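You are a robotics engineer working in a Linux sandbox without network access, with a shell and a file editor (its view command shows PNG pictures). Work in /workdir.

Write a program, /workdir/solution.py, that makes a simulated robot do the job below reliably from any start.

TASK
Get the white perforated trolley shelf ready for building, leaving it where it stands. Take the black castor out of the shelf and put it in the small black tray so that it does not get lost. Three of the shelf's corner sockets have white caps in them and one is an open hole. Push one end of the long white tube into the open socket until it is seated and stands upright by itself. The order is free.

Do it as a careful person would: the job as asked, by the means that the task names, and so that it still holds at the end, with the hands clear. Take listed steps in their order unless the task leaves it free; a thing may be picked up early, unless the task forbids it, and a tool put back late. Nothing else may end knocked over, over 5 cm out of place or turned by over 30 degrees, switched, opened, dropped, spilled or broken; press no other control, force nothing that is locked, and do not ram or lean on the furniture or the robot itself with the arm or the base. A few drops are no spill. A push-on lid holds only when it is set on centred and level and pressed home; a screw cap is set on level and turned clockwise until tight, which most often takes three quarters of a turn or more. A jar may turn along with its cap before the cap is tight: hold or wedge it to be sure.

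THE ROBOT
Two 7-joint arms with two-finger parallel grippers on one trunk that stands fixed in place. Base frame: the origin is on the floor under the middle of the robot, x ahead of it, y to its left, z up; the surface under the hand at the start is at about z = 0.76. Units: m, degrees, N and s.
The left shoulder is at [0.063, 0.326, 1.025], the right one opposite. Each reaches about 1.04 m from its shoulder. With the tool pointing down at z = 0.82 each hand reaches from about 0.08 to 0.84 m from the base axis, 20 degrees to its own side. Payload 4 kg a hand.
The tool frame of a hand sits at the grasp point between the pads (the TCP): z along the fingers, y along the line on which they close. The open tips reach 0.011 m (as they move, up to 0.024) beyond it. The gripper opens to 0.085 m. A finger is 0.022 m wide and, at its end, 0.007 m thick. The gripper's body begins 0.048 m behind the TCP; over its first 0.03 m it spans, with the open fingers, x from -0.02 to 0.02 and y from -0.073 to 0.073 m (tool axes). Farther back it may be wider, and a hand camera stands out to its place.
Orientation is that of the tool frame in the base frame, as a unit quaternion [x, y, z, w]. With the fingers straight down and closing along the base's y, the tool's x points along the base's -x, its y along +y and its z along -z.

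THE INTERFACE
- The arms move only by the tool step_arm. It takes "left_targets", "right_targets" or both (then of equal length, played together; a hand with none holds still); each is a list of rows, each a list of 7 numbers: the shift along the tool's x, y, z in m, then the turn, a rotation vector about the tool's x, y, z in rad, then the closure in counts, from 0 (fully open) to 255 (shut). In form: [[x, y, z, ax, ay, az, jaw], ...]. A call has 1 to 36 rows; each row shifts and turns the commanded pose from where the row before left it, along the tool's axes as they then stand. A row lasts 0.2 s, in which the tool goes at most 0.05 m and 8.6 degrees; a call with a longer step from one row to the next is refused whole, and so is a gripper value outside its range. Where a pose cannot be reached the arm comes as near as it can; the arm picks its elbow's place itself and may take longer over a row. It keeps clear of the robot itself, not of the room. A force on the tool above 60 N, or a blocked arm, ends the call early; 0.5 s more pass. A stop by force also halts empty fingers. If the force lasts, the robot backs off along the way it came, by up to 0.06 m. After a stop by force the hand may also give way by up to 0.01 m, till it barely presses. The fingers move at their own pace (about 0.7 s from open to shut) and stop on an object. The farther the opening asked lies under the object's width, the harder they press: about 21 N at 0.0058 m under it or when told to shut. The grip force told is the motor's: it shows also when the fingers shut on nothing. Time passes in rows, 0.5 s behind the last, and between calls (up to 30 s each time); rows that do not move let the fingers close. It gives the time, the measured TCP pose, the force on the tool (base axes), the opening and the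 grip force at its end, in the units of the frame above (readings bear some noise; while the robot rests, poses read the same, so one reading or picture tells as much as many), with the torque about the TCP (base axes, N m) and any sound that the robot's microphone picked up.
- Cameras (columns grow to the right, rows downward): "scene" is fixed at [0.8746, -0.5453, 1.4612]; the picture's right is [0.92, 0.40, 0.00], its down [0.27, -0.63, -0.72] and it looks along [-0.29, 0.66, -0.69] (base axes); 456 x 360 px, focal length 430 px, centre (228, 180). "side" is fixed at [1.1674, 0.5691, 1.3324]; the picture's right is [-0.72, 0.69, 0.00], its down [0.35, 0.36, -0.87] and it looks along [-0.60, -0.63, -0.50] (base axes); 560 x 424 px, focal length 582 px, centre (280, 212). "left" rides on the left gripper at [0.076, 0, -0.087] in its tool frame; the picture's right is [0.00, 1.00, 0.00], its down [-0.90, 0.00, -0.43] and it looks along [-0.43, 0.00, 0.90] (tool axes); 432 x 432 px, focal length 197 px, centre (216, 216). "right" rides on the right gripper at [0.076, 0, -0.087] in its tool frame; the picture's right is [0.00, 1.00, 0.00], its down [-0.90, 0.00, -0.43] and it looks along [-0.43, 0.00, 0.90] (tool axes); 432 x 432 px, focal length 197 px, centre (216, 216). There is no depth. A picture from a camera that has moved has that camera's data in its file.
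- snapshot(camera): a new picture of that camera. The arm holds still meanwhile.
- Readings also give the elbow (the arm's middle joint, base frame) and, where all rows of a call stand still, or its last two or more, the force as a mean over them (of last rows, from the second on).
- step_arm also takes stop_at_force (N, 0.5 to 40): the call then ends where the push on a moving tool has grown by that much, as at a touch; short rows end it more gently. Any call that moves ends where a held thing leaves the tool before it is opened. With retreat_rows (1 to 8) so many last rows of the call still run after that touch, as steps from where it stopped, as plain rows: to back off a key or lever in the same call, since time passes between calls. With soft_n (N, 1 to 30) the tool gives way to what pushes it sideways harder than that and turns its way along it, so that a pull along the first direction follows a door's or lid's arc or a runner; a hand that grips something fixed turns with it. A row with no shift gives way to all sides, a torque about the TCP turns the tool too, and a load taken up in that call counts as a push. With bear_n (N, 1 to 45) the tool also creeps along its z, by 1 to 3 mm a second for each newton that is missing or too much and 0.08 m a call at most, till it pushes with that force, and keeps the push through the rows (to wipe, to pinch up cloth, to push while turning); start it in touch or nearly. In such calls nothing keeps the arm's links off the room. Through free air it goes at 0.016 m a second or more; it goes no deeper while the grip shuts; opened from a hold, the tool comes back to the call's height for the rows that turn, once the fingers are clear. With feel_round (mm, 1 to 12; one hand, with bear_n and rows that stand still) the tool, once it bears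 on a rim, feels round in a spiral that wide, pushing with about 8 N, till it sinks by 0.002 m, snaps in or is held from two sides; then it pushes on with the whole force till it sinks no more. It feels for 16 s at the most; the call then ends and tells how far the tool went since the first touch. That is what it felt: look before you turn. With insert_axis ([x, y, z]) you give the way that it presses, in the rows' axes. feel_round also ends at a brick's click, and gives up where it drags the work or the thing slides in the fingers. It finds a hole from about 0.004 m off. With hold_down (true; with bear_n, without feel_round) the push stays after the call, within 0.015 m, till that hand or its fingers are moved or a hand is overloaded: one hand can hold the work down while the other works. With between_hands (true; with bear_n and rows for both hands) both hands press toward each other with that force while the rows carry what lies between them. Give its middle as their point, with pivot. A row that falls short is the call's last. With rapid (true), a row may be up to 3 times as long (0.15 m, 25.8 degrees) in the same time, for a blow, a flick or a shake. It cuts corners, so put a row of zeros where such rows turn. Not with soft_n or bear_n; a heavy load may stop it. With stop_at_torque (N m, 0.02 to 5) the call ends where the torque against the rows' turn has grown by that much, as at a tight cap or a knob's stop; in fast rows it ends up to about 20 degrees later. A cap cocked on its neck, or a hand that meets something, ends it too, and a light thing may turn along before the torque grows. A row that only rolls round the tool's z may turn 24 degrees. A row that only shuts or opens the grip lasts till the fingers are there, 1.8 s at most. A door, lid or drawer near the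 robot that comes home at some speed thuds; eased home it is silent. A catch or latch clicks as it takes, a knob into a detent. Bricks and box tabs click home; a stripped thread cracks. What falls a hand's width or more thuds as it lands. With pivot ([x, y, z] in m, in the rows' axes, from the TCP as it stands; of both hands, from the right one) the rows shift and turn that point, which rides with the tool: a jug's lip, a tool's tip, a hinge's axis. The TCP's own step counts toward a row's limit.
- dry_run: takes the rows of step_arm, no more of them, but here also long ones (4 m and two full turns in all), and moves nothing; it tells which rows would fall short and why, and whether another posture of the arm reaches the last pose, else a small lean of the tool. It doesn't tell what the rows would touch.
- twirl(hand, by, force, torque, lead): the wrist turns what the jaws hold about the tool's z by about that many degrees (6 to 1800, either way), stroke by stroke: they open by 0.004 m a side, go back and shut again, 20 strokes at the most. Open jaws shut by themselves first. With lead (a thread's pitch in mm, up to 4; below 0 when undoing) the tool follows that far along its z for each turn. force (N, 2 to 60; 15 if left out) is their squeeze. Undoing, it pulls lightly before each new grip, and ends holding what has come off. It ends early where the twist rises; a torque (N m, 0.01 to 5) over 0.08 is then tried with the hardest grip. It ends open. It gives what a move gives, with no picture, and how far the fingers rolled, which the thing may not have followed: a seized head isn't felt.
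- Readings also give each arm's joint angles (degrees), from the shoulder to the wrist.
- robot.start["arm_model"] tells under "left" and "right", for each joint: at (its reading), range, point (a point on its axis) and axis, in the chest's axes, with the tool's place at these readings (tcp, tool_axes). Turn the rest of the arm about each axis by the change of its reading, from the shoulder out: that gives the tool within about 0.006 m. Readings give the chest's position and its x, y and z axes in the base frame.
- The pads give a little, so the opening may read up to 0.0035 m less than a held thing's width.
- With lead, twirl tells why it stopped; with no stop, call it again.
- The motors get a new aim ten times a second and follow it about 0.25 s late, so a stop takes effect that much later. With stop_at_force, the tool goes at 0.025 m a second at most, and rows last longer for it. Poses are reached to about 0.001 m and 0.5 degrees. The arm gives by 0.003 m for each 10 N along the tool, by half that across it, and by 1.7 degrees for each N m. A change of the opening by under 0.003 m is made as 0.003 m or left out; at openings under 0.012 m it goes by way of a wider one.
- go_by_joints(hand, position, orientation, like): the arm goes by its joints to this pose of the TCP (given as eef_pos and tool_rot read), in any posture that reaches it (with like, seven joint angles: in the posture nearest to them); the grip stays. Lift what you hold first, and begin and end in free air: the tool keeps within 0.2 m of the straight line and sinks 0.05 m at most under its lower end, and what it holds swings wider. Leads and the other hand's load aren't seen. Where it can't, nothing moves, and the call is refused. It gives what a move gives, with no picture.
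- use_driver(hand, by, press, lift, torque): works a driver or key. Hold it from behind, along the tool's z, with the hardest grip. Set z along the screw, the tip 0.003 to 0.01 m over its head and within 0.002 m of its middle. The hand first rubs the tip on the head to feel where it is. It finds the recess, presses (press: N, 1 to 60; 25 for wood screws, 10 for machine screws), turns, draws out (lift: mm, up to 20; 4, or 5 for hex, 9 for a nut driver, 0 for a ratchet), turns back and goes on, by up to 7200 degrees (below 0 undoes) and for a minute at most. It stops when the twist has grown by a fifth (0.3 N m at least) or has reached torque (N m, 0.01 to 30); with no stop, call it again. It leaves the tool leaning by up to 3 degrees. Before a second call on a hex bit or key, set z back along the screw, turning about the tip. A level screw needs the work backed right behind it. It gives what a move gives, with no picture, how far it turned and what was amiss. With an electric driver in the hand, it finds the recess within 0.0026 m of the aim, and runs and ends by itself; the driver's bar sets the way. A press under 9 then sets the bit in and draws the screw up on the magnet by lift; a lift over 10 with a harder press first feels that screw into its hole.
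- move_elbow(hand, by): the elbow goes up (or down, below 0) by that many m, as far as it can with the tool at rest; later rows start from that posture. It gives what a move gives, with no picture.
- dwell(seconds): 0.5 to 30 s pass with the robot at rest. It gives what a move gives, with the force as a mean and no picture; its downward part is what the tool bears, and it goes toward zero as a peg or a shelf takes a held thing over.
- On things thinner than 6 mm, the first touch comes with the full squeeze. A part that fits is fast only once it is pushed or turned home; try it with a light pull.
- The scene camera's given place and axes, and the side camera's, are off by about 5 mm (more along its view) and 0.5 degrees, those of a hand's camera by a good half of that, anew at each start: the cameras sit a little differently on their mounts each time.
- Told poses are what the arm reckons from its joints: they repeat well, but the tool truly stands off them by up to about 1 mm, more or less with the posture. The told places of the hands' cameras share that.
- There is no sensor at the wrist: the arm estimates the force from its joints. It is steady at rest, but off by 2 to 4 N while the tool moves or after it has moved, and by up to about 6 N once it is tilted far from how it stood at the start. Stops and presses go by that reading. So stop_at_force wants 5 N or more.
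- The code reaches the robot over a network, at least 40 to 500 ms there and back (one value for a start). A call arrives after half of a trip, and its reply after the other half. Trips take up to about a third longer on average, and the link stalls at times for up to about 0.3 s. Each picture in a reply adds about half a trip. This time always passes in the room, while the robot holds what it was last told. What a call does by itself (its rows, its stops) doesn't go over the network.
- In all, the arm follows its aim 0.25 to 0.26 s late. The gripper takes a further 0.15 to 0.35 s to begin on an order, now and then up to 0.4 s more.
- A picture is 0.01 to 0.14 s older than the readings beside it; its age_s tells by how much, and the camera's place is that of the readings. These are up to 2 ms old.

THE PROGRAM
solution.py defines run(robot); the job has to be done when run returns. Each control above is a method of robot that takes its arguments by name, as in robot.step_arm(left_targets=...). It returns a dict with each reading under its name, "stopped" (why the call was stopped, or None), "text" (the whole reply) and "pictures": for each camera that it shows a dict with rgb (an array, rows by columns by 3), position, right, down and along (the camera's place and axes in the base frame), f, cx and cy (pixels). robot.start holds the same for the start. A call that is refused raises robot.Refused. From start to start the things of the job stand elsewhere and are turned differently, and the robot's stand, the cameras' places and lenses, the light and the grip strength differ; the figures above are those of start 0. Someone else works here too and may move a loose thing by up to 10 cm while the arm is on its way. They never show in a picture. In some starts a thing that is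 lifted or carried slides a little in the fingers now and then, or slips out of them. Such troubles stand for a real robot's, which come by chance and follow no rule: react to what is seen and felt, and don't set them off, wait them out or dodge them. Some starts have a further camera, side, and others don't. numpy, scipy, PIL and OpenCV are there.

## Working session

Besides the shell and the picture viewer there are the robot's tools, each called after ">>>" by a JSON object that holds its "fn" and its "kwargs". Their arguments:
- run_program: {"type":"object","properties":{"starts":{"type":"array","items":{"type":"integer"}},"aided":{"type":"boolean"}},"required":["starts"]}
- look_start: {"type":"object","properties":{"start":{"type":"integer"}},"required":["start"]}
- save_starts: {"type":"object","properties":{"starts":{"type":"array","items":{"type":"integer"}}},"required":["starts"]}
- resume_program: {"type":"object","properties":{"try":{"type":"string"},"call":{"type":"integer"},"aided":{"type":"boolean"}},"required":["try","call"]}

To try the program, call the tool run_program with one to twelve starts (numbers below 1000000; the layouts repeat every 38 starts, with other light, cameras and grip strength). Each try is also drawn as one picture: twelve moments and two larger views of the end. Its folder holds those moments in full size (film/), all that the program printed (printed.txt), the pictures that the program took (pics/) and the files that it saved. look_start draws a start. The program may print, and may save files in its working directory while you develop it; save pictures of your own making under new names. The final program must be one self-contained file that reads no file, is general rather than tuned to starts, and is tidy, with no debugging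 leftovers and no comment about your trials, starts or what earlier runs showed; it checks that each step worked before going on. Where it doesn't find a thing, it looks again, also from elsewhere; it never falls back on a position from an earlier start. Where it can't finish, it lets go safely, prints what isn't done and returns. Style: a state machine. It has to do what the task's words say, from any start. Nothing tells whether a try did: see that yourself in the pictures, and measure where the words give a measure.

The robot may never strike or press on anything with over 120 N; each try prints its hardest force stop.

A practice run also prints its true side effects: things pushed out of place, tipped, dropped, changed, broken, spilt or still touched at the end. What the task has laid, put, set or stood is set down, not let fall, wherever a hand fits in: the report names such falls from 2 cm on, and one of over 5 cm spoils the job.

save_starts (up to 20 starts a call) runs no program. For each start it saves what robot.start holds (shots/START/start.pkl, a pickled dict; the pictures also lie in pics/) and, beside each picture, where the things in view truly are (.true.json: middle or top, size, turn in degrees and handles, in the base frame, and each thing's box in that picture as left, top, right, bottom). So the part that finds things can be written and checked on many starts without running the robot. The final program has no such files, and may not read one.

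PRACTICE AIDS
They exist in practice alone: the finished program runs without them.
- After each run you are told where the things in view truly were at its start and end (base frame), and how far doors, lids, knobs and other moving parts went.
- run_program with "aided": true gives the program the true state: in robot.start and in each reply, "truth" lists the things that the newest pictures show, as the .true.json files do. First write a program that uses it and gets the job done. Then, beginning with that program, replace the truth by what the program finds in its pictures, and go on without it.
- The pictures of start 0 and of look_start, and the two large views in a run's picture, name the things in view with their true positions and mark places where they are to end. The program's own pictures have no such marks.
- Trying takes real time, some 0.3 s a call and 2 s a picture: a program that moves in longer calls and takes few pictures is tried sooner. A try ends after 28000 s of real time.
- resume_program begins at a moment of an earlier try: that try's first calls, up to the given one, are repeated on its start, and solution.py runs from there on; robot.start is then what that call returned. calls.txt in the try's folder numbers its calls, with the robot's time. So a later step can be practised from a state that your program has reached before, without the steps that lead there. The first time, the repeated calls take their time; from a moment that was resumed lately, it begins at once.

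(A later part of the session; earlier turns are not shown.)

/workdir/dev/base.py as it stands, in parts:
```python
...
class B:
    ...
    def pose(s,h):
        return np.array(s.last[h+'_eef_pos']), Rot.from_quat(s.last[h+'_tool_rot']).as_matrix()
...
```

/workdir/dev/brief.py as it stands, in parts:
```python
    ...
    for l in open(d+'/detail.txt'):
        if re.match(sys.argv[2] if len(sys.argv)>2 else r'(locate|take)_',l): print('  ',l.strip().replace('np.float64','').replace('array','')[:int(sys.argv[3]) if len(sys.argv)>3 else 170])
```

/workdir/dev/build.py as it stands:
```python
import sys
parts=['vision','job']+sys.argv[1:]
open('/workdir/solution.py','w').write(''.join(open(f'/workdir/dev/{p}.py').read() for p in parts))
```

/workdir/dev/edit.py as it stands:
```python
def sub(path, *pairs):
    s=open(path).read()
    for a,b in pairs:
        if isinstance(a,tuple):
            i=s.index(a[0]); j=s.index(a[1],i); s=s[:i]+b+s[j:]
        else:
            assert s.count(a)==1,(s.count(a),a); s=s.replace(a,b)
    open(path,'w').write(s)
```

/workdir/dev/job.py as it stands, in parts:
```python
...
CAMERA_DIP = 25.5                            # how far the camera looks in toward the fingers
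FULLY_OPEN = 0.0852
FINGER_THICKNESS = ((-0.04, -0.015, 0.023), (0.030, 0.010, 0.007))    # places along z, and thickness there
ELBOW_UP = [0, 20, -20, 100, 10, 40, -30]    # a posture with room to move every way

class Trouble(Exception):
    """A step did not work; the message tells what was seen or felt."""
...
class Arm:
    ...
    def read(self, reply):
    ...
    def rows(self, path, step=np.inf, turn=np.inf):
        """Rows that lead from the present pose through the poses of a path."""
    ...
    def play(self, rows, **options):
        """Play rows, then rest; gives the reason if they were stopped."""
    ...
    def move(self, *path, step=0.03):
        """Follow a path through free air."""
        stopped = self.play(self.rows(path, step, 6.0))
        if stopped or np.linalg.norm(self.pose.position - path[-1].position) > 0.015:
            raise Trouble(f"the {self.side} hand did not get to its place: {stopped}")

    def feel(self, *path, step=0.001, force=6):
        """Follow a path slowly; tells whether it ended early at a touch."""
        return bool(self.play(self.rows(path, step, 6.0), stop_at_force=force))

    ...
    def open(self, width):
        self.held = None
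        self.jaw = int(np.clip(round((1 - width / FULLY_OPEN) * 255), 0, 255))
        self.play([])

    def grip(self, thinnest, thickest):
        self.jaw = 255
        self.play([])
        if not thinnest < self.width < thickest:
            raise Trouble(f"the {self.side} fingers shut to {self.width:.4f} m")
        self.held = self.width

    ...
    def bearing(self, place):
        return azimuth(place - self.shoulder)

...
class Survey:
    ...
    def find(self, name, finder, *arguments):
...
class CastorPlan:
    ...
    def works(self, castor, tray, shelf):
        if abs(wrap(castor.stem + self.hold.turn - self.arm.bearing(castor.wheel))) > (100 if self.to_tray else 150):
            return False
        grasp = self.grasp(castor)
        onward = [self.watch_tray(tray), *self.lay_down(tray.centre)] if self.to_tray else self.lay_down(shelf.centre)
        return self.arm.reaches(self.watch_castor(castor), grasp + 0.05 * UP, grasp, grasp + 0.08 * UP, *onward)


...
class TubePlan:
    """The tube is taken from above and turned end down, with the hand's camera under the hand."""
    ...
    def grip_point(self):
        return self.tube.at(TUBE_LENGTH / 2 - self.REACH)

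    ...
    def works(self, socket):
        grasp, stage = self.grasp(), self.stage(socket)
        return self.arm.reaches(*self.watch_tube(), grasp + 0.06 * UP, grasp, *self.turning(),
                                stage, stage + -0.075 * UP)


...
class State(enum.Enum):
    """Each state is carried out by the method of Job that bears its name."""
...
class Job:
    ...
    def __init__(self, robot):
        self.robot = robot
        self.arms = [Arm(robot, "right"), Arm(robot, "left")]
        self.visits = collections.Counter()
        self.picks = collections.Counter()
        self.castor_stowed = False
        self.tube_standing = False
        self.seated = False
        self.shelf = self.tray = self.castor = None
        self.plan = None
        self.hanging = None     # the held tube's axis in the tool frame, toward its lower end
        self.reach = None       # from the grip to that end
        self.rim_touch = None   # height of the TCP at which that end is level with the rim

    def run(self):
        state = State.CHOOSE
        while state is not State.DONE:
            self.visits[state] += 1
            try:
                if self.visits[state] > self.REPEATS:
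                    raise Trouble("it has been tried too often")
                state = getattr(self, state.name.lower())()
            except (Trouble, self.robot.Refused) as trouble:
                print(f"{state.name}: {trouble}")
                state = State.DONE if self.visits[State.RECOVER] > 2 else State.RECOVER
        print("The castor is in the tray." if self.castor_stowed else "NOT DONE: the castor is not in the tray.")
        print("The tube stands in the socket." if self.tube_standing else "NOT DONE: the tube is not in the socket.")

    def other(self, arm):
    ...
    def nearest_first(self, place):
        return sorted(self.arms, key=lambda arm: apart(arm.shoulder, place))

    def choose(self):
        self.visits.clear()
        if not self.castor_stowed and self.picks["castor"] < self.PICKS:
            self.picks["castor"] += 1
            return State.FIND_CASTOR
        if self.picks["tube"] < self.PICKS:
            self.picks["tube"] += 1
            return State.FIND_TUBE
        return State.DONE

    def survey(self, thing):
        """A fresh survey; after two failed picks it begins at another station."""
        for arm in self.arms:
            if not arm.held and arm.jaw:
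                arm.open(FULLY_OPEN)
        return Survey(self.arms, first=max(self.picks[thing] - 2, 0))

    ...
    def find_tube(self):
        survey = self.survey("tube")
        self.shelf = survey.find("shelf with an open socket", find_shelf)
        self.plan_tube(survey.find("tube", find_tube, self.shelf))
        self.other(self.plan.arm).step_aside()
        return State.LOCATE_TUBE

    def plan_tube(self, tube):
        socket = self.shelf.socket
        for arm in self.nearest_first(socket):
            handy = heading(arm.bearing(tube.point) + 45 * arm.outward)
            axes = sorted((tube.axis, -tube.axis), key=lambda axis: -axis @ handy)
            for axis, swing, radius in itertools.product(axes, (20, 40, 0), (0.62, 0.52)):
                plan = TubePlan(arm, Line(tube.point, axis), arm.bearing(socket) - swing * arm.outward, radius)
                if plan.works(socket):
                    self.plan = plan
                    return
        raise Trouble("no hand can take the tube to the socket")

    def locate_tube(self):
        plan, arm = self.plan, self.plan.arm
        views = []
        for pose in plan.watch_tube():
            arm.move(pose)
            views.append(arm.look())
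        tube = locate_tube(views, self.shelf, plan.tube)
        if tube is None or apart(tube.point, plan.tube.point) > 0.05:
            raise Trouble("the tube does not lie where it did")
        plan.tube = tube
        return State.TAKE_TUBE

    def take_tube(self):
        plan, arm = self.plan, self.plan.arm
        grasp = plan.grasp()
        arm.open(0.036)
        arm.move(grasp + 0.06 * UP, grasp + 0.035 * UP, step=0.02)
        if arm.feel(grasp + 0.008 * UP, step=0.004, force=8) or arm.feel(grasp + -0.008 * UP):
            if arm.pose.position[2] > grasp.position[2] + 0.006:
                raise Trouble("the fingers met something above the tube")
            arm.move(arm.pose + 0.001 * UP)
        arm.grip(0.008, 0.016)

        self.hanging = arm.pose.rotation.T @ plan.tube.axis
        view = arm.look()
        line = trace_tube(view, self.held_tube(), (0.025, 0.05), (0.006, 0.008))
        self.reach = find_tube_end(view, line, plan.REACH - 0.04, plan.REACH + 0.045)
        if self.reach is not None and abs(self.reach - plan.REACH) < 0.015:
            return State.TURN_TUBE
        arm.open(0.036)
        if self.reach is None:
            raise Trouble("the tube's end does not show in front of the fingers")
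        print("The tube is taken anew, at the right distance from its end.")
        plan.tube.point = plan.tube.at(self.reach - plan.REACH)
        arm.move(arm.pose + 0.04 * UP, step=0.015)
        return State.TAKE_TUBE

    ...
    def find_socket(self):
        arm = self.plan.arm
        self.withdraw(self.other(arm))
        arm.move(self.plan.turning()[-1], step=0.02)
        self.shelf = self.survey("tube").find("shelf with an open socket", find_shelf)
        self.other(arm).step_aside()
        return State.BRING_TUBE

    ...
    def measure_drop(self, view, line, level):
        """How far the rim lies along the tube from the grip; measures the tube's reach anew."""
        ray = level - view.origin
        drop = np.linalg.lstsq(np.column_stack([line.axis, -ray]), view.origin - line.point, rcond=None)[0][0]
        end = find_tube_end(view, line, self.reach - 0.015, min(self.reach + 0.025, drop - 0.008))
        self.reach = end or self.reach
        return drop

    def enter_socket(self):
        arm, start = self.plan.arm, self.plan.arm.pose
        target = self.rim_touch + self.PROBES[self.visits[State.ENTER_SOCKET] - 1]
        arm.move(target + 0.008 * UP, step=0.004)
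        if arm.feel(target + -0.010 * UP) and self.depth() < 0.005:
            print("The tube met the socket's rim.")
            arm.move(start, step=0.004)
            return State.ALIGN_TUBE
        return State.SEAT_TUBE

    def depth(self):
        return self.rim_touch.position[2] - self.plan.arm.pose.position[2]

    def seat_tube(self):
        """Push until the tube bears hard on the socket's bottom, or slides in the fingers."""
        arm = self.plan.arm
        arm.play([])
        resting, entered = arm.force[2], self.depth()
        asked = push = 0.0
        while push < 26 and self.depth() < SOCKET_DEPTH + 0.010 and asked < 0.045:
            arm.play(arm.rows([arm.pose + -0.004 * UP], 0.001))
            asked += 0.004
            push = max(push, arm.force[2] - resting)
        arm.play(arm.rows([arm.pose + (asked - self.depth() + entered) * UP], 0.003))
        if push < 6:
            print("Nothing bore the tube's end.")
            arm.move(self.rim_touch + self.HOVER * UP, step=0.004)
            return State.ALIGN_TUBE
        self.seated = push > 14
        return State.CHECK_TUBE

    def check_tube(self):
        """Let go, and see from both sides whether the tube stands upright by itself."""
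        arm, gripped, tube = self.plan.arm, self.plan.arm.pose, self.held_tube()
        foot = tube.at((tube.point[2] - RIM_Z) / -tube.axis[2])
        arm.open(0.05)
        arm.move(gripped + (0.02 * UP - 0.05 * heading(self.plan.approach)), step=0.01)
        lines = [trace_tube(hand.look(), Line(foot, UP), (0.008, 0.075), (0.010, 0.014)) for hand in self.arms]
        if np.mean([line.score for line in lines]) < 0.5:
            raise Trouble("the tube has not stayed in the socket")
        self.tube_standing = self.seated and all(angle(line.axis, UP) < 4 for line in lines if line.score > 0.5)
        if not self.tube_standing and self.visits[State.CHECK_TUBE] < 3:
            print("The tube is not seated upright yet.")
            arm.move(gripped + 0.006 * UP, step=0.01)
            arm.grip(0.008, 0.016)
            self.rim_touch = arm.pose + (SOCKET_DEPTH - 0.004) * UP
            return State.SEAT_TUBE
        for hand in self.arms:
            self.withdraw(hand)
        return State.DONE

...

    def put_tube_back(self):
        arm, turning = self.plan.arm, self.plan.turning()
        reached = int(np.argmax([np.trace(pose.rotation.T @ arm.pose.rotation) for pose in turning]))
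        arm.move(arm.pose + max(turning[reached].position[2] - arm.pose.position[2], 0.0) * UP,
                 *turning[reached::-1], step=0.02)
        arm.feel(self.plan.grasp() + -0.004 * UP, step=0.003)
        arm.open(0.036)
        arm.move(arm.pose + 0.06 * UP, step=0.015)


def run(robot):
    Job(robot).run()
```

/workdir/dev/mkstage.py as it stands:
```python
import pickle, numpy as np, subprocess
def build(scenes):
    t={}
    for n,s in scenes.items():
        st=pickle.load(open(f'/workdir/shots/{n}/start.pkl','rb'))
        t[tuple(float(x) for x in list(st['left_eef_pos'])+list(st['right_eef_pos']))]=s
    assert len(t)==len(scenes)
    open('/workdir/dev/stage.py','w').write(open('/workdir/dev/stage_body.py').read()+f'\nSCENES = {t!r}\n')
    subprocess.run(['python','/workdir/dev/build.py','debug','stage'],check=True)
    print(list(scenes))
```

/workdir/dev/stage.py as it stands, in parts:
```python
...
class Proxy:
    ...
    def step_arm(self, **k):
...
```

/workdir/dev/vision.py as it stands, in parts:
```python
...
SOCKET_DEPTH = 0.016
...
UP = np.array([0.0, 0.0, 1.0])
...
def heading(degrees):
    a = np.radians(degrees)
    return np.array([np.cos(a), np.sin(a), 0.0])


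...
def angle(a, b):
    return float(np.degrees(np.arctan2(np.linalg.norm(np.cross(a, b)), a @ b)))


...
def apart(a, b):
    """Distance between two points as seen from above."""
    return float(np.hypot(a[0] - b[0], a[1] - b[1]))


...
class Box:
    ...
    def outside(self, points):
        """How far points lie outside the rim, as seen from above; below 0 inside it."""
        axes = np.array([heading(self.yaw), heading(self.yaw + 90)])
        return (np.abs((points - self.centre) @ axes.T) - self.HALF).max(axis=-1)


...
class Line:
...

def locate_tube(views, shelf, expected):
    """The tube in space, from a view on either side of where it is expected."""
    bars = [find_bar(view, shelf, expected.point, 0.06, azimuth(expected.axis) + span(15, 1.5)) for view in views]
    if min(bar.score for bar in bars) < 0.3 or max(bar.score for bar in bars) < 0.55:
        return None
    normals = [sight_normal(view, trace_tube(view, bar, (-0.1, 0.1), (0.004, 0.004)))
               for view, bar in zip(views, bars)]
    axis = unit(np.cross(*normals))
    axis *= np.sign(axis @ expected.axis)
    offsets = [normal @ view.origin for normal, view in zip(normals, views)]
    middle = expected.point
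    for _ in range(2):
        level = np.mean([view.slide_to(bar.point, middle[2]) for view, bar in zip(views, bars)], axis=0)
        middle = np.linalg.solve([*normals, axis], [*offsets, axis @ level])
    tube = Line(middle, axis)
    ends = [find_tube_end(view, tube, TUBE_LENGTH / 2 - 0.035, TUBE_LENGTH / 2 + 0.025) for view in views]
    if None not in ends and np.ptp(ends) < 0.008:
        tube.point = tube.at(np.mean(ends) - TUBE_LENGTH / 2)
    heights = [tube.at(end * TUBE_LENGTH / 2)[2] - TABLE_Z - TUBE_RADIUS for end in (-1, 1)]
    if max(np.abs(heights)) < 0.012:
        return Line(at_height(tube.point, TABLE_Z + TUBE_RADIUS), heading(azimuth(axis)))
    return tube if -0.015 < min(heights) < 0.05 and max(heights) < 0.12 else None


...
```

```bash
cd /workdir && python - <<'E'
import sys; sys.path.insert(0,'dev')
from edit import sub
sub('dev/vision.py',('max(bar.score for bar in bars) < 0.55','max(bar.score for bar in bars) < 0.45'))
sub('dev/job.py',
('''        self.tube_standing = False
        self.seated = False
''','''        self.tube_entered = False    # seen in the socket with the fingers off it
        self.tube_pressed = False    # felt to bear hard on the socket's bottom
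        self.tube_standing = False   # both of these, and upright
'''),
('''        self.hanging = None     # the held tube's axis in the tool frame, toward its lower end
        self.reach = None       # from the grip to that end
        self.rim_touch = None   # height of the TCP at which that end is level with the rim
''','''        self.hanging = None          # the held tube's axis in the tool frame, toward its lower end
        self.reach = None            # from the grip to that end
        self.rim_touch = None        # the pose in which that end is level with the socket's mouth
'''),
('''                state = State.DONE if self.visits[State.RECOVER] > 2 else State.RECOVER
''','''                state = self.after_trouble(state)
'''),
('''"NOT DONE: the tube is not in the socket.")
''','''"NOT DONE: the tube is not seated.")

    def after_trouble(self, state):
        """A tube that may be in the socket is looked at before the hands go anywhere else."""
        at_socket = state in (State.ALIGN_TUBE, State.ENTER_SOCKET)
        if state is State.SEAT_TUBE or at_socket and not self.plan.arm.held:
            return State.CHECK_TUBE
        return State.DONE if self.visits[State.RECOVER] > 2 else State.RECOVER
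'''),
('''        if self.picks["tube"] < self.PICKS:''','''        if not self.tube_entered and self.picks["tube"] < self.PICKS:'''),
('''        self.plan_tube(survey.find("tube", find_tube, self.shelf))
''','''        self.plan = self.plan_tube(survey.find("tube", find_tube, self.shelf))
'''),
(('    def plan_tube(self, tube):','    def locate_tube'),
'''    def plan_tube(self, tube):
        """The handiest plan; every third pick prefers the tube's other end."""
        socket = self.shelf.socket
        for arm in self.nearest_first(socket):
            handy = heading(arm.bearing(tube.point) + 45 * arm.outward)
            axes = sorted((tube.axis, -tube.axis), key=lambda axis: -axis @ handy, reverse=self.picks["tube"] % 3 == 0)
            for axis, swing, radius in itertools.product(axes, (20, 40, 0), (0.62, 0.52)):
                plan = TubePlan(arm, Line(tube.point, axis), arm.bearing(socket) - swing * arm.outward, radius)
                if plan.works(socket):
                    return plan
        raise Trouble("no hand can take the tube to the socket")

'''),
('''        if tube is None or apart(tube.point, plan.tube.point) > 0.05:''','''        if tube is None:'''),
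(('        grasp = plan.grasp()\n        arm.open(0.036)','        self.hanging = arm.pose.rotation.T @ plan.tube.axis'),
'''        grasp = plan.grasp()
        opening = 0.024 if abs(self.shelf.outside(plan.grip_point())) < 0.04 else 0.036
        arm.open(opening)
        arm.move(grasp + 0.06 * UP, grasp + 0.035 * UP, step=0.02)
        touched = arm.feel(grasp + 0.008 * UP, step=0.004, force=8) or arm.feel(grasp + -0.008 * UP)
        if arm.pose.position[2] > grasp.position[2] + 0.006:
            raise Trouble("the fingers met something above the tube")
        arm.move(arm.pose + (0.001 if touched else 0.005) * UP)
        arm.grip(*TUBE_WIDTHS)
        self.tube_pressed = False

'''),
('''        arm.open(0.036)
        if self.reach is None:''','''        arm.open(opening)
        if self.reach is None:'''),
('''        arm.move(self.plan.turning()[-1], step=0.02)
''','''        self.carry_tube_high(self.plan.turning()[-1])
'''),
('''min(self.reach + 0.025, drop - 0.008))''','''min(self.reach + 0.035, drop - 0.008))'''),
('''            arm.move(start, step=0.004)
''','''            arm.move(start + 0.015 * UP, step=0.004)
'''),
(('        asked = push = 0.0','    def check_tube'),
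'''        asked = push = 0.0
        while push < 26 and self.depth() < SOCKET_DEPTH + 0.010 and asked < 0.045:
            arm.play(arm.rows([arm.pose + -0.004 * UP], 0.001))
            asked += 0.004
            push = max(push, arm.force[2] - resting)
            self.tube_pressed = push > 14
        arm.play(arm.rows([arm.pose + (asked - self.depth() + entered) * UP], 0.003))
        if push < 6:
            print("Nothing bore the tube's end.")
            arm.move(self.rim_touch + self.HOVER * UP, step=0.004)
            self.reach -= 0.01
            return State.ALIGN_TUBE
        return State.CHECK_TUBE

'''),
(('        if np.mean([line.score for line in lines]) < 0.5:','        if not self.tube_standing and'),
'''        self.tube_entered = np.mean([line.score for line in lines]) > 0.5
        if not self.tube_entered:
            raise Trouble("the tube has not stayed in the socket")
        self.tube_standing = self.tube_pressed and all(angle(line.axis, UP) < 4 for line in lines if line.score > 0.5)
'''),
('''            arm.grip(0.008, 0.016)
            self.rim_touch''','''            arm.grip(*TUBE_WIDTHS)
            self.rim_touch'''),
(('    def put_tube_back','def run(robot)'),
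'''    def carry_tube_high(self, *path):
        """Straight up and then along a path, high enough for a tube that has slid in the fingers."""
        arm, path = self.plan.arm, [pose + 0.04 * UP for pose in path]
        arm.move(arm.pose + max(path[0].position[2] - arm.pose.position[2], 0.0) * UP, *path, step=0.02)

    def put_tube_back(self):
        arm, turning, grasp = self.plan.arm, self.plan.turning(), self.plan.grasp()
        reached = int(np.argmax([np.trace(pose.rotation.T @ arm.pose.rotation) for pose in turning]))
        self.carry_tube_high(*turning[reached::-1])
        arm.feel(grasp + 0.04 * UP, grasp + -0.004 * UP, step=0.003)
        arm.open(0.024)
        arm.move(arm.pose + 0.06 * UP, step=0.015)


'''),
('''FULLY_OPEN = 0.0852
''','''FULLY_OPEN = 0.0852
TUBE_WIDTHS = (0.008, 0.015)                 # what the opening may read on the tube
'''))
E
grep -n "seated" dev/job.py; python - <<'E'
import sys; sys.path.insert(0,'/workdir/dev')
import mkstage
mkstage.build({
3:[('drop','turn_tube',1,1.0,'')],
4:[('drop','bring_tube',1,0.5,'')],
6:[('skip','castor'),('drop','align_tube',1,1.0,'')],
7:[('skip','castor'),('drop','align_tube',2,1.0,'')],
8:[('skip','castor'),('drop','enter_socket',2,0.5,'')],
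9:[('drop','bring_tube',1,1.0,'')],
10:[('drop','bring_tube',1,0.8,'')],
11:[('drop','turn_tube',1,0.7,'')],
})
E
```

```text
360:        print("The tube stands in the socket." if self.tube_standing else "NOT DONE: the tube is not seated.")
680:            print("The tube is not seated upright yet.")
[3, 4, 6, 7, 8, 9, 10, 11]
```

>>> {"fn": "run_program", "kwargs": {"starts": [3,4,6,7,8,9,10,11], "aided": true}}

```text
start 3: the program ran to its end; ended at 210 s after 88 calls; force stops 0; side effects: tube is still touched; picture: runs/016_start3/film.png
truly, at the start (base frame, m): castor middle [0.67, -0.104, 0.77], turned -90.0 degrees; make-up tray middle [0.861, -0.007, 0.772], turned 104.0 degrees; plastic tube middle [0.67, 0.17, 0.766], turned 89.0 degrees; single tray near right corner socket top [0.591, 0.07, 0.778], turned -90.0 degrees; end cap middle [0.591, -0.21, 0.786], turned -90.0 degrees; end cap middle [0.749, 0.07, 0.786], turned -90.0 degrees; first castor swivel middle [0.67, -0.082, 0.777], turned to 0.0 degrees (shut 0.0, open 360.0); first castor wheel middle [0.67, -0.076, 0.779], turned to -94.9 degrees (shut 0.0, open 360.0); shelf tray middle [0.67, -0.07, 0.777], turned -90.0 degrees; end cap middle [0.749, -0.21, 0.786], turned -90.0 degrees
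truly, at the end (base frame, m): castor middle [0.883, -0.003, 0.773], turned 22.0 degrees; make-up tray middle [0.861, -0.007, 0.772], turned 104.0 degrees; plastic tube middle [0.62, 0.103, 0.958], turned -174.0 degrees; single tray near right corner socket top [0.589, 0.069, 0.778], turned -90.0 degrees; end cap middle [0.749, 0.069, 0.786], turned -96.0 degrees; shelf tray middle [0.669, -0.071, 0.777], turned -90.0 degrees; first castor wheel middle [0.856, -0.014, 0.78], turned to -244.1 degrees (shut 0.0, open 360.0); first castor swivel middle [0.862, -0.012, 0.779], turned to -0.4 degrees (shut 0.0, open 360.0); end cap middle [0.59, -0.211, 0.786], turned -96.0 degrees; end cap middle [0.749, -0.211, 0.786], turned -96.0 degrees
truly, parts that move: first castor swivel turns from 0 (shut) to 360 (open) degrees: 0 at the start, -0.4 to 0.7 on the way, -0.4 at the end; first castor wheel turns from 0 (shut) to 360 (open) degrees: -94.9 at the start, -244.7 to -93.9 on the way, -244.1 at the end
STAGED slip at [0.658 0.193 0.931] 0.0
TURN_TUBE: the left hand has lost what it held
The tube is taken anew, at the right distance from its end.
TURN_TUBE: the left hand did not get to its place: None
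RECOVER: the left hand did not get to its place: None
RECOVER: the left hand did not get to its place: None
RECOVER: the left hand did not get to its place: None
The castor is in the tray.
NOT DONE: the tube is not seated.

start 4: the program ran to its end; ended at 247 s after 106 calls; force stops 0; side effects: none; picture: runs/016_start4/film.png
truly, at the start (base frame, m): castor middle [0.72, -0.104, 0.77], turned -90.0 degrees; make-up tray middle [0.883, -0.097, 0.772], turned -68.0 degrees; plastic tube middle [0.72, 0.17, 0.766], turned 89.0 degrees; single tray near right corner socket top [0.641, 0.07, 0.778], turned -90.0 degrees; end cap middle [0.641, -0.21, 0.786], turned -90.0 degrees; first castor swivel middle [0.72, -0.082, 0.777], turned to 0.0 degrees (shut 0.0, open 360.0); first castor wheel middle [0.72, -0.076, 0.779], turned to -94.9 degrees (shut 0.0, open 360.0); shelf tray middle [0.72, -0.07, 0.777], turned -90.0 degrees; end cap middle [0.799, -0.21, 0.786], turned -90.0 degrees; end cap middle [0.799, 0.07, 0.786], turned -90.0 degrees
truly, at the end (base frame, m): castor middle [0.903, -0.092, 0.773], turned 15.0 degrees; make-up tray middle [0.883, -0.097, 0.772], turned -68.0 degrees; plastic tube middle [0.64, 0.07, 0.901], turned -43.0 degrees; single tray near right corner socket top [0.64, 0.07, 0.778], turned -90.0 degrees; end cap middle [0.64, -0.21, 0.786], turned -83.0 degrees; shelf tray middle [0.72, -0.07, 0.777], turned -90.0 degrees; end cap middle [0.8, 0.07, 0.786], turned -83.0 degrees; end cap middle [0.799, -0.21, 0.786], turned -97.0 degrees; first castor wheel middle [0.875, -0.1, 0.78], turned to -245.9 degrees (shut 0.0, open 360.0); first castor swivel middle [0.881, -0.098, 0.779], turned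 to -0.2 degrees (shut 0.0, open 360.0)
truly, parts that move: first castor swivel turns from 0 (shut) to 360 (open) degrees: 0 at the start, -0.3 to 0.1 on the way, -0.2 at the end; first castor wheel turns from 0 (shut) to 360 (open) degrees: -94.9 at the start, -247 to -94.8 on the way, -245.9 at the end
STAGED slip at [0.641 0.142 0.928] 0.012
BRING_TUBE: the left hand did not get to its place: staged slip
The castor is in the tray.
The tube stands in the socket.

start 6: the program ran to its end; ended at 238 s after 87 calls; force stops 0; side effects: none; picture: runs/016_start6/film.png
truly, at the start (base frame, m): castor middle [0.72, -0.104, 0.77], turned -90.0 degrees; make-up tray middle [0.915, -0.033, 0.772], turned -45.0 degrees; plastic tube middle [0.72, 0.17, 0.766], turned 89.0 degrees; single tray near right corner socket top [0.641, 0.07, 0.778], turned -90.0 degrees; end cap middle [0.641, -0.21, 0.786], turned -90.0 degrees; first castor swivel middle [0.72, -0.082, 0.777], turned to 0.0 degrees (shut 0.0, open 360.0); first castor wheel middle [0.72, -0.076, 0.779], turned to -94.9 degrees (shut 0.0, open 360.0); shelf tray middle [0.72, -0.07, 0.777], turned -90.0 degrees; end cap middle [0.799, -0.21, 0.786], turned -90.0 degrees
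truly, at the end (base frame, m): castor middle [0.718, -0.101, 0.77], turned -58.0 degrees; make-up tray middle [0.915, -0.033, 0.772], turned -45.0 degrees; plastic tube middle [0.639, 0.073, 0.901], turned -44.0 degrees; single tray near right corner socket top [0.639, 0.073, 0.778], turned -90.0 degrees; end cap middle [0.639, -0.207, 0.786], turned -96.0 degrees; first castor wheel middle [0.718, -0.073, 0.779], turned to -93.3 degrees (shut 0.0, open 360.0); first castor swivel middle [0.718, -0.08, 0.777], turned to -0.2 degrees (shut 0.0, open 360.0); shelf tray middle [0.719, -0.067, 0.777], turned -90.0 degrees; end cap middle [0.799, 0.073, 0.786], turned -96.0 degrees; end cap middle [0.798, -0.207, 0.786], turned -97.0 degrees
truly, parts that move: first castor swivel turns from 0 (shut) to 360 (open) degrees: 0 at the start, -0.2 to 0 on the way, -0.2 at the end; first castor wheel turns from 0 (shut) to 360 (open) degrees: -94.9 at the start, -94.9 to -93.3 on the way, -93.3 at the end
STAGED slip at [0.625 0.084 0.896] 0.0122
ALIGN_TUBE: the left hand did not get to its place: staged slip
The castor is in the tray.
The tube stands in the socket.

start 7: the program ran to its end; ended at 417 s after 182 calls; force stops 0; side effects: none; picture: runs/016_start7/film.png
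truly, at the start (base frame, m): castor middle [0.67, -0.154, 0.77], turned -90.0 degrees; make-up tray middle [0.889, -0.053, 0.772], turned 72.0 degrees; plastic tube middle [0.67, 0.12, 0.766], turned 89.0 degrees; single tray near right corner socket top [0.591, 0.02, 0.778], turned -90.0 degrees; end cap middle [0.591, -0.26, 0.786], turned -90.0 degrees; first castor wheel middle [0.67, -0.126, 0.779], turned to -94.9 degrees (shut 0.0, open 360.0); first castor swivel middle [0.67, -0.132, 0.777], turned to 0.0 degrees (shut 0.0, open 360.0); shelf tray middle [0.67, -0.12, 0.777], turned -90.0 degrees; end cap middle [0.749, 0.02, 0.786], turned -90.0 degrees
truly, at the end (base frame, m): castor middle [0.602, -0.089, 0.77], turned -41.0 degrees; make-up tray middle [0.889, -0.053, 0.772], turned 72.0 degrees; plastic tube middle [0.605, 0.144, 0.901], turned -110.0 degrees; single tray near right corner socket top [0.605, 0.144, 0.778], turned -107.0 degrees; end cap middle [0.522, -0.124, 0.786], turned -100.0 degrees; end cap middle [0.674, -0.171, 0.786], turned -114.0 degrees; first castor swivel middle [0.615, -0.071, 0.777], turned to -3.0 degrees (shut 0.0, open 360.0); first castor wheel middle [0.618, -0.066, 0.779], turned to -97.3 degrees (shut 0.0, open 360.0); end cap middle [0.757, 0.097, 0.786], turned -100.0 degrees; shelf tray middle [0.639, -0.014, 0.777], turned -107.0 degrees
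truly, parts that move: first castor wheel turns from 0 (shut) to 360 (open) degrees: -94.9 at the start, -97.3 to -94.9 on the way, -97.3 at the end; first castor swivel turns from 0 (shut) to 360 (open) degrees: 0 at the start, -3 to 0 on the way, -3 at the end
STAGED slip at [0.577 0.036 0.904] 0.0121
ALIGN_TUBE: the left hand did not get to its place: staged slip
RECOVER: the left hand has lost what it held
FIND_TUBE: the shelf with an open socket is not to be seen
FIND_TUBE: the shelf with an open socket is not to be seen
FIND_TUBE: the shelf with an open socket is not to be seen
FIND_TUBE: the shelf with an open socket is not to be seen
FIND_TUBE: the shelf with an open socket is not to be seen
FIND_TUBE: the shelf with an open socket is not to be seen
FIND_TUBE: the shelf with an open socket is not to be seen
The castor is in the tray.
NOT DONE: the tube is not seated.

start 8: the program ran to its end; ended at 115 s after 69 calls; force stops 0; side effects: none; picture: runs/016_start8/film.png
truly, at the start (base frame, m): castor middle [0.67, -0.204, 0.77], turned -90.0 degrees; make-up tray middle [0.881, -0.078, 0.772], turned 72.0 degrees; plastic tube middle [0.67, 0.07, 0.766], turned 89.0 degrees; single tray near right corner socket top [0.59, -0.03, 0.778], turned -90.0 degrees; end cap middle [0.591, -0.31, 0.786], turned -90.0 degrees; first castor swivel middle [0.67, -0.182, 0.777], turned to 0.0 degrees (shut 0.0, open 360.0); first castor wheel middle [0.67, -0.176, 0.779], turned to -94.9 degrees (shut 0.0, open 360.0); shelf tray middle [0.67, -0.17, 0.777], turned -90.0 degrees; end cap middle [0.749, -0.31, 0.786], turned -90.0 degrees
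truly, at the end (base frame, m): castor middle [0.67, -0.204, 0.77], turned -86.0 degrees; make-up tray middle [0.881, -0.078, 0.772], turned 72.0 degrees; plastic tube middle [0.589, -0.031, 0.901], turned -54.0 degrees; single tray near right corner socket top [0.589, -0.031, 0.778], turned -90.0 degrees; first castor wheel middle [0.67, -0.176, 0.779], turned to -94.8 degrees (shut 0.0, open 360.0); first castor swivel middle [0.67, -0.182, 0.777], turned to -0.0 degrees (shut 0.0, open 360.0); shelf tray middle [0.67, -0.171, 0.777], turned -90.0 degrees; end cap middle [0.59, -0.311, 0.786], turned -83.0 degrees; end cap middle [0.749, -0.03, 0.786], turned -83.0 degrees; end cap middle [0.75, -0.311, 0.786], turned -96.0 degrees
truly, parts that move: first castor swivel turns from 0 (shut) to 360 (open) degrees: 0 at the start, 0 to 0 on the way, -0 at the end; first castor wheel turns from 0 (shut) to 360 (open) degrees: -94.9 at the start, -94.9 to -94.8 on the way, -94.8 at the end
STAGED slip at [ 0.577 -0.014  0.884] 0.0121
The tube met the socket's rim.
The castor is in the tray.
The tube stands in the socket.

start 9: the program ran to its end; ended at 217 s after 101 calls; force stops 0; side effects: none; picture: runs/016_start9/film.png
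truly, at the start (base frame, m): castor middle [0.67, -0.154, 0.77], turned -90.0 degrees; make-up tray middle [0.864, -0.062, 0.772], turned 135.0 degrees; plastic tube middle [0.67, 0.12, 0.766], turned 89.0 degrees; single tray near right corner socket top [0.591, 0.02, 0.778], turned -90.0 degrees; end cap middle [0.591, -0.26, 0.786], turned -90.0 degrees; first castor wheel middle [0.67, -0.126, 0.779], turned to -94.9 degrees (shut 0.0, open 360.0); first castor swivel middle [0.67, -0.132, 0.777], turned to 0.0 degrees (shut 0.0, open 360.0); shelf tray middle [0.67, -0.12, 0.777], turned -90.0 degrees; end cap middle [0.749, -0.26, 0.786], turned -90.0 degrees; end cap middle [0.749, 0.02, 0.786], turned -90.0 degrees
truly, at the end (base frame, m): castor middle [0.884, -0.061, 0.773], turned 22.0 degrees; make-up tray middle [0.864, -0.062, 0.772], turned 135.0 degrees; plastic tube middle [0.591, 0.019, 0.901], turned -28.0 degrees; single tray near right corner socket top [0.591, 0.019, 0.778], turned -90.0 degrees; shelf tray middle [0.67, -0.121, 0.777], turned -90.0 degrees; end cap middle [0.59, -0.261, 0.786], turned -83.0 degrees; end cap middle [0.75, 0.019, 0.786], turned -83.0 degrees; end cap middle [0.749, -0.261, 0.786], turned -83.0 degrees; first castor wheel middle [0.857, -0.07, 0.78], turned to -244.3 degrees (shut 0.0, open 360.0); first castor swivel middle [0.863, -0.068, 0.779], turned to 1.5 degrees (shut 0.0, open 360.0)
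truly, parts that move: first castor wheel turns from 0 (shut) to 360 (open) degrees: -94.9 at the start, -244.9 to -94.5 on the way, -244.3 at the end; first castor swivel turns from 0 (shut) to 360 (open) degrees: 0 at the start, 0 to 1.7 on the way, 1.5 at the end
STAGED slip at [0.58  0.039 0.921] 0.0
BRING_TUBE: the left hand has lost what it held
The castor is in the tray.
The tube stands in the socket.

start 10: the program ran to its end; ended at 254 s after 114 calls; force stops 0; side effects: none; picture: runs/016_start10/film.png
truly, at the start (base frame, m): castor middle [0.72, -0.104, 0.77], turned -90.0 degrees; make-up tray middle [0.903, -0.077, 0.772], turned -32.0 degrees; plastic tube middle [0.72, 0.17, 0.766], turned 89.0 degrees; single tray near right corner socket top [0.641, 0.07, 0.778], turned -90.0 degrees; end cap middle [0.641, -0.21, 0.786], turned -90.0 degrees; first castor swivel middle [0.72, -0.082, 0.777], turned to 0.0 degrees (shut 0.0, open 360.0); first castor wheel middle [0.72, -0.076, 0.779], turned to -94.9 degrees (shut 0.0, open 360.0); shelf tray middle [0.72, -0.07, 0.777], turned -90.0 degrees; end cap middle [0.799, -0.21, 0.786], turned -90.0 degrees; end cap middle [0.799, 0.07, 0.786], turned -90.0 degrees
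truly, at the end (base frame, m): castor middle [0.922, -0.076, 0.773], turned 16.0 degrees; make-up tray middle [0.903, -0.077, 0.772], turned -32.0 degrees; plastic tube middle [0.641, 0.07, 0.901], turned -43.0 degrees; single tray near right corner socket top [0.641, 0.07, 0.778], turned -90.0 degrees; end cap middle [0.64, -0.21, 0.786], turned -83.0 degrees; shelf tray middle [0.72, -0.07, 0.777], turned -90.0 degrees; end cap middle [0.8, 0.07, 0.786], turned -83.0 degrees; end cap middle [0.8, -0.21, 0.786], turned -97.0 degrees; first castor wheel middle [0.895, -0.084, 0.78], turned to -250.8 degrees (shut 0.0, open 360.0); first castor swivel middle [0.901, -0.082, 0.779], turned to 0.5 degrees (shut 0.0, open 360.0)
truly, parts that move: first castor swivel turns from 0 (shut) to 360 (open) degrees: 0 at the start, -0.5 to 0.7 on the way, 0.5 at the end; first castor wheel turns from 0 (shut) to 360 (open) degrees: -94.9 at the start, -250.8 to -94.7 on the way, -250.8 at the end
STAGED slip at [0.634 0.118 0.924] 0.012
BRING_TUBE: the left hand did not get to its place: staged slip
The castor is in the tray.
The tube stands in the socket.

start 11: the program ran to its end; ended at 222 s after 106 calls; force stops 0; side effects: none; picture: runs/016_start11/film.png
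truly, at the start (base frame, m): castor middle [0.67, -0.104, 0.77], turned -90.0 degrees; make-up tray middle [0.87, 0.081, 0.772], turned 78.0 degrees; plastic tube middle [0.67, 0.17, 0.766], turned 89.0 degrees; single tray near right corner socket top [0.591, 0.07, 0.778], turned -90.0 degrees; end cap middle [0.591, -0.21, 0.786], turned -90.0 degrees; first castor wheel middle [0.67, -0.076, 0.779], turned to -94.9 degrees (shut 0.0, open 360.0); first castor swivel middle [0.67, -0.082, 0.777], turned to 0.0 degrees (shut 0.0, open 360.0); shelf tray middle [0.67, -0.07, 0.777], turned -90.0 degrees; end cap middle [0.749, 0.07, 0.786], turned -90.0 degrees; end cap middle [0.749, -0.21, 0.786], turned -90.0 degrees
truly, at the end (base frame, m): castor middle [0.855, 0.084, 0.773], turned 163.0 degrees; make-up tray middle [0.87, 0.081, 0.772], turned 78.0 degrees; plastic tube middle [0.59, 0.07, 0.901], turned -45.0 degrees; single tray near right corner socket top [0.59, 0.07, 0.778], turned -90.0 degrees; end cap middle [0.589, -0.21, 0.786], turned -96.0 degrees; end cap middle [0.749, 0.07, 0.786], turned -96.0 degrees; shelf tray middle [0.669, -0.07, 0.777], turned -90.0 degrees; end cap middle [0.749, -0.21, 0.786], turned -97.0 degrees; first castor swivel middle [0.876, 0.077, 0.779], turned to 0.6 degrees (shut 0.0, open 360.0); first castor wheel middle [0.882, 0.075, 0.78], turned to -244.4 degrees (shut 0.0, open 360.0)
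truly, parts that move: first castor wheel turns from 0 (shut) to 360 (open) degrees: -94.9 at the start, -246.3 to -94.9 on the way, -244.4 at the end; first castor swivel turns from 0 (shut) to 360 (open) degrees: 0 at the start, -0.6 to 0.6 on the way, 0.6 at the end
STAGED slip at [0.67  0.189 0.918] 0.0
TURN_TUBE: the left hand has lost what it held
The castor is in the tray.
The tube stands in the socket.
```

```bash
cd /workdir && tail -42 runs/016_start3/detail.txt | cut -c1-260 | sed 's/array//g; s/np.float64//g'; tail -12 runs/016_start3/calls.txt | cut -c1-400
```

```text
       r [ 0.4056 -0.3622  1.0555] F[-1.2  1.2  0.6] w0.0847 g0.1  
locate_tube t=147.5 {'arm': 'left', 'tube': Line(point=([0.7194, 0.077 , 0.766 ]), axis=([ 0.4226, -0.9063, -0.    ]), score=0.0), 'approach': -46.303029621778265, 'radius': 0.62}
       l [0.5917 0.1866 0.9015] F[-0.7  0.4  0.6] w0.0851 g0.0  
       l [0.7174 0.246  0.9021] F[0.  0.2 1.1] w0.0851 g0.1  
     trace_tube Line(point=([0.7289, 0.0288, 0.766 ]), axis=([ 0.3852, -0.9228, -0.0016]), score=0.6014178395271301)
     trace_tube Line(point=([0.692 , 0.0681, 0.7657]), axis=([ 0.2443, -0.9697, -0.0007]), score=0.510762095451355)
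     find_tube_end 0.09687968998277788
     find_tube_end 0.11915600533119207
     locate_tube Line(point=([0.7017, 0.0701, 0.8007]), axis=([ 0.3066, -0.9156,  0.2601]), score=0.0)
take_tube t=153.2 {'arm': 'left', 'tube': Line(point=([0.7017, 0.0701, 0.8007]), axis=([ 0.3066, -0.9156,  0.2601]), score=0.0), 'approach': -46.303029621778265, 'radius': 0.62}
       l [0.7174 0.2458 0.9024] F[0.2 0.3 1. ] w0.0244 g0.1  
       l [0.7085 0.0498 0.862 ] F[0.  0.6 1.5] w0.0244 g0.0  
       l [0.7094 0.0498 0.8354] F[0. 0. 2.] w0.0244 g0.1  
       l [0.7077 0.0498 0.8183] F[0.6 0.5 1.3] w0.0244 g0.0  
       l [0.7076 0.0501 0.8234] F[ 0.2  0.  -0.2] w0.0244 g0.0  
       l [0.7075 0.0501 0.8232] F[-0.1 -0.3 -0.6] w0.0118 g26.1  
     trace_tube Line(point=([0.7045, 0.0384, 0.8054]), axis=([ 0.2879, -0.9226,  0.2568]), score=0.5648414492607117)
     find_tube_end 0.056087181758817085
       l [0.7075 0.0502 0.8232] F[-0.3  0.  -0.5] w0.0241 g0.1  
       l [0.7077 0.0507 0.8631] F[ 1.9 -0.8 -2.4] w0.0241 g0.0  
take_tube t=172.8 {'arm': 'left', 'tube': Line(point=([0.6913, 0.1011, 0.7918]), axis=([ 0.3066, -0.9156,  0.2601]), score=0.0), 'approach': -46.303029621778265, 'radius': 0.62}
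       l [0.7077 0.0507 0.8629] F[ 1.9 -0.9 -2.5] w0.0241 g0.1  
       l [0.6976 0.0809 0.8539] F[ 0.2 -0.5  1. ] w0.0241 g0.0  
       l [0.6979 0.0809 0.8264] F[ 0.8 -0.3  0.7] w0.0241 g0.1  
       l [0.6987 0.0809 0.818 ] F[0.7 1.7 2. ] w0.0241 g0.0 stopped in row 13 (left hand): the force on the tool changed by as much as was asked; the commanded pose now lies on the row's line, as far along as t 
       l [0.6979 0.0804 0.819 ] F[0.9 1.1 0.4] w0.0241 g0.1  
       l [0.6981 0.0808 0.8195] F[1.5 0.1 0.8] w0.0118 g24.9  
     trace_tube Line(point=([0.6989, 0.0704, 0.8016]), axis=([ 0.2876, -0.9218,  0.2599]), score=0.5399541258811951)
     find_tube_end 0.09445760397769004
turn_tube t=184.6 
       l [0.6491 0.0992 0.9123] F[0.  0.1 1. ] w0.0118 g25.8  
       l [0.6385 0.1127 0.9108] F[ 0.2 -0.3  0.4] w0.0118 g26.1  
recover t=195.1 
       r [ 0.3613 -0.3683  1.0555] F[ 1.4  2.  -0.6] w0.0847 g0.1  
       l [0.646  0.1046 0.9614] F[ 1.2 -0.3  1. ] w0.0118 g25.3  
       l [0.634  0.1582 0.924 ] F[-0.2 -0.3  1.3] w0.0118 g25.4  
recover t=202.9 
       r [ 0.317  -0.3738  1.0555] F[ 0.3  1.1 -0.8] w0.0847 g0.0  
       l [0.6422 0.12   0.958 ] F[0.5 0.2 1.7] w0.0118 g25.5  
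recover t=206.7 
       r [ 0.2728 -0.3804  1.0556] F[-1.   2.4  0. ] w0.0847 g0.0  
       l [0.6415 0.1177 0.9578] F[-0.3  0.7  1.1] w0.0118 g25.7  
77 191.8 s step_arm
78 195.1 s step_arm
79 195.3 s dry_run
80 197.0 s step_arm
81 200.7 s step_arm
82 202.9 s step_arm
83 203.2 s dry_run
84 204.9 s step_arm
85 206.7 s step_arm
86 206.9 s dry_run
87 208.6 s step_arm
88 209.7 s step_arm
```

View /workdir/runs/016_start3/film.png

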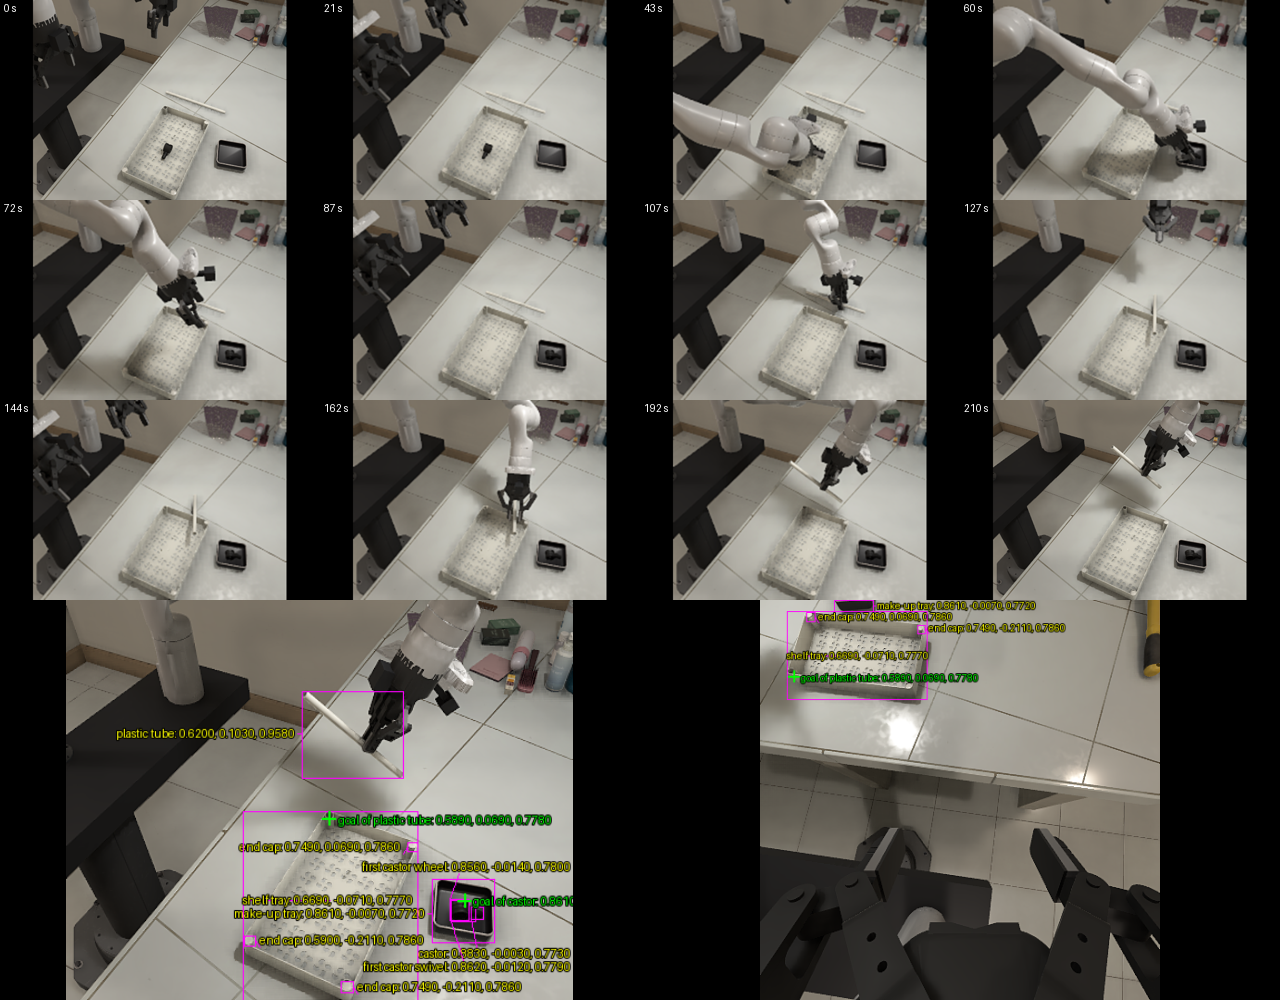

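```bash
cd /workdir && sed -n 70,79p runs/016_start3/calls.txt; cat > dev/probe.py <<'E'


def run(robot):
    np.set_printoptions(precision=1, suppress=True, linewidth=170)
    arm = Arm(robot, 'left'); arm.jaw = 255
    import pickle
    print(robot.start['left_joint angles'], arm.pose.position.round(3).tolist())
    for radius, approach in ((0.62, -46.3), (0.52, -46.3), (0.62, -66.3)):
        plan = TubePlan(arm, Line(np.array([0.6913, 0.1011, 0.7918]), np.array([0.3066, -0.9156, 0.2601])), approach, radius)
        r = robot.dry_run(left_targets=arm.rows(plan.turning()))
        print(radius, approach, r['text'][:420])
    plan = TubePlan(arm, Line(np.array([0.6913, 0.1011, 0.7918]), np.array([0.3066, -0.9156, 0.2601])), -46.3, 0.62)
    for p in plan.turning():
        r = robot.step_arm(left_targets=arm.rows([p], 0.02, 6.0) + [[0] * 6 + [255]] * 2); arm.read(r)
        print(np.array(r['left_joint angles']), round(float(np.linalg.norm(arm.pose.position - p.position)), 3), r['stopped'])
    print(r['text'][:900])
E
python dev/build.py probe; python - <<'E'
import pickle
s=pickle.load(open('/workdir/shots/3/start.pkl','rb'))
m=s['arm_model']['left']
print([j['range'] for j in (m['joints'] if 'joints' in m else m.values()) if isinstance(j,dict)])
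E
```

```text
70 173.9 s step_arm
71 175.8 s step_arm
72 178.4 s step_arm
73 181.8 s step_arm
74 183.1 s step_arm
75 184.6 s step_arm
76 184.8 s snapshot
77 191.8 s step_arm
78 195.1 s step_arm
79 195.3 s dry_run
[]
```

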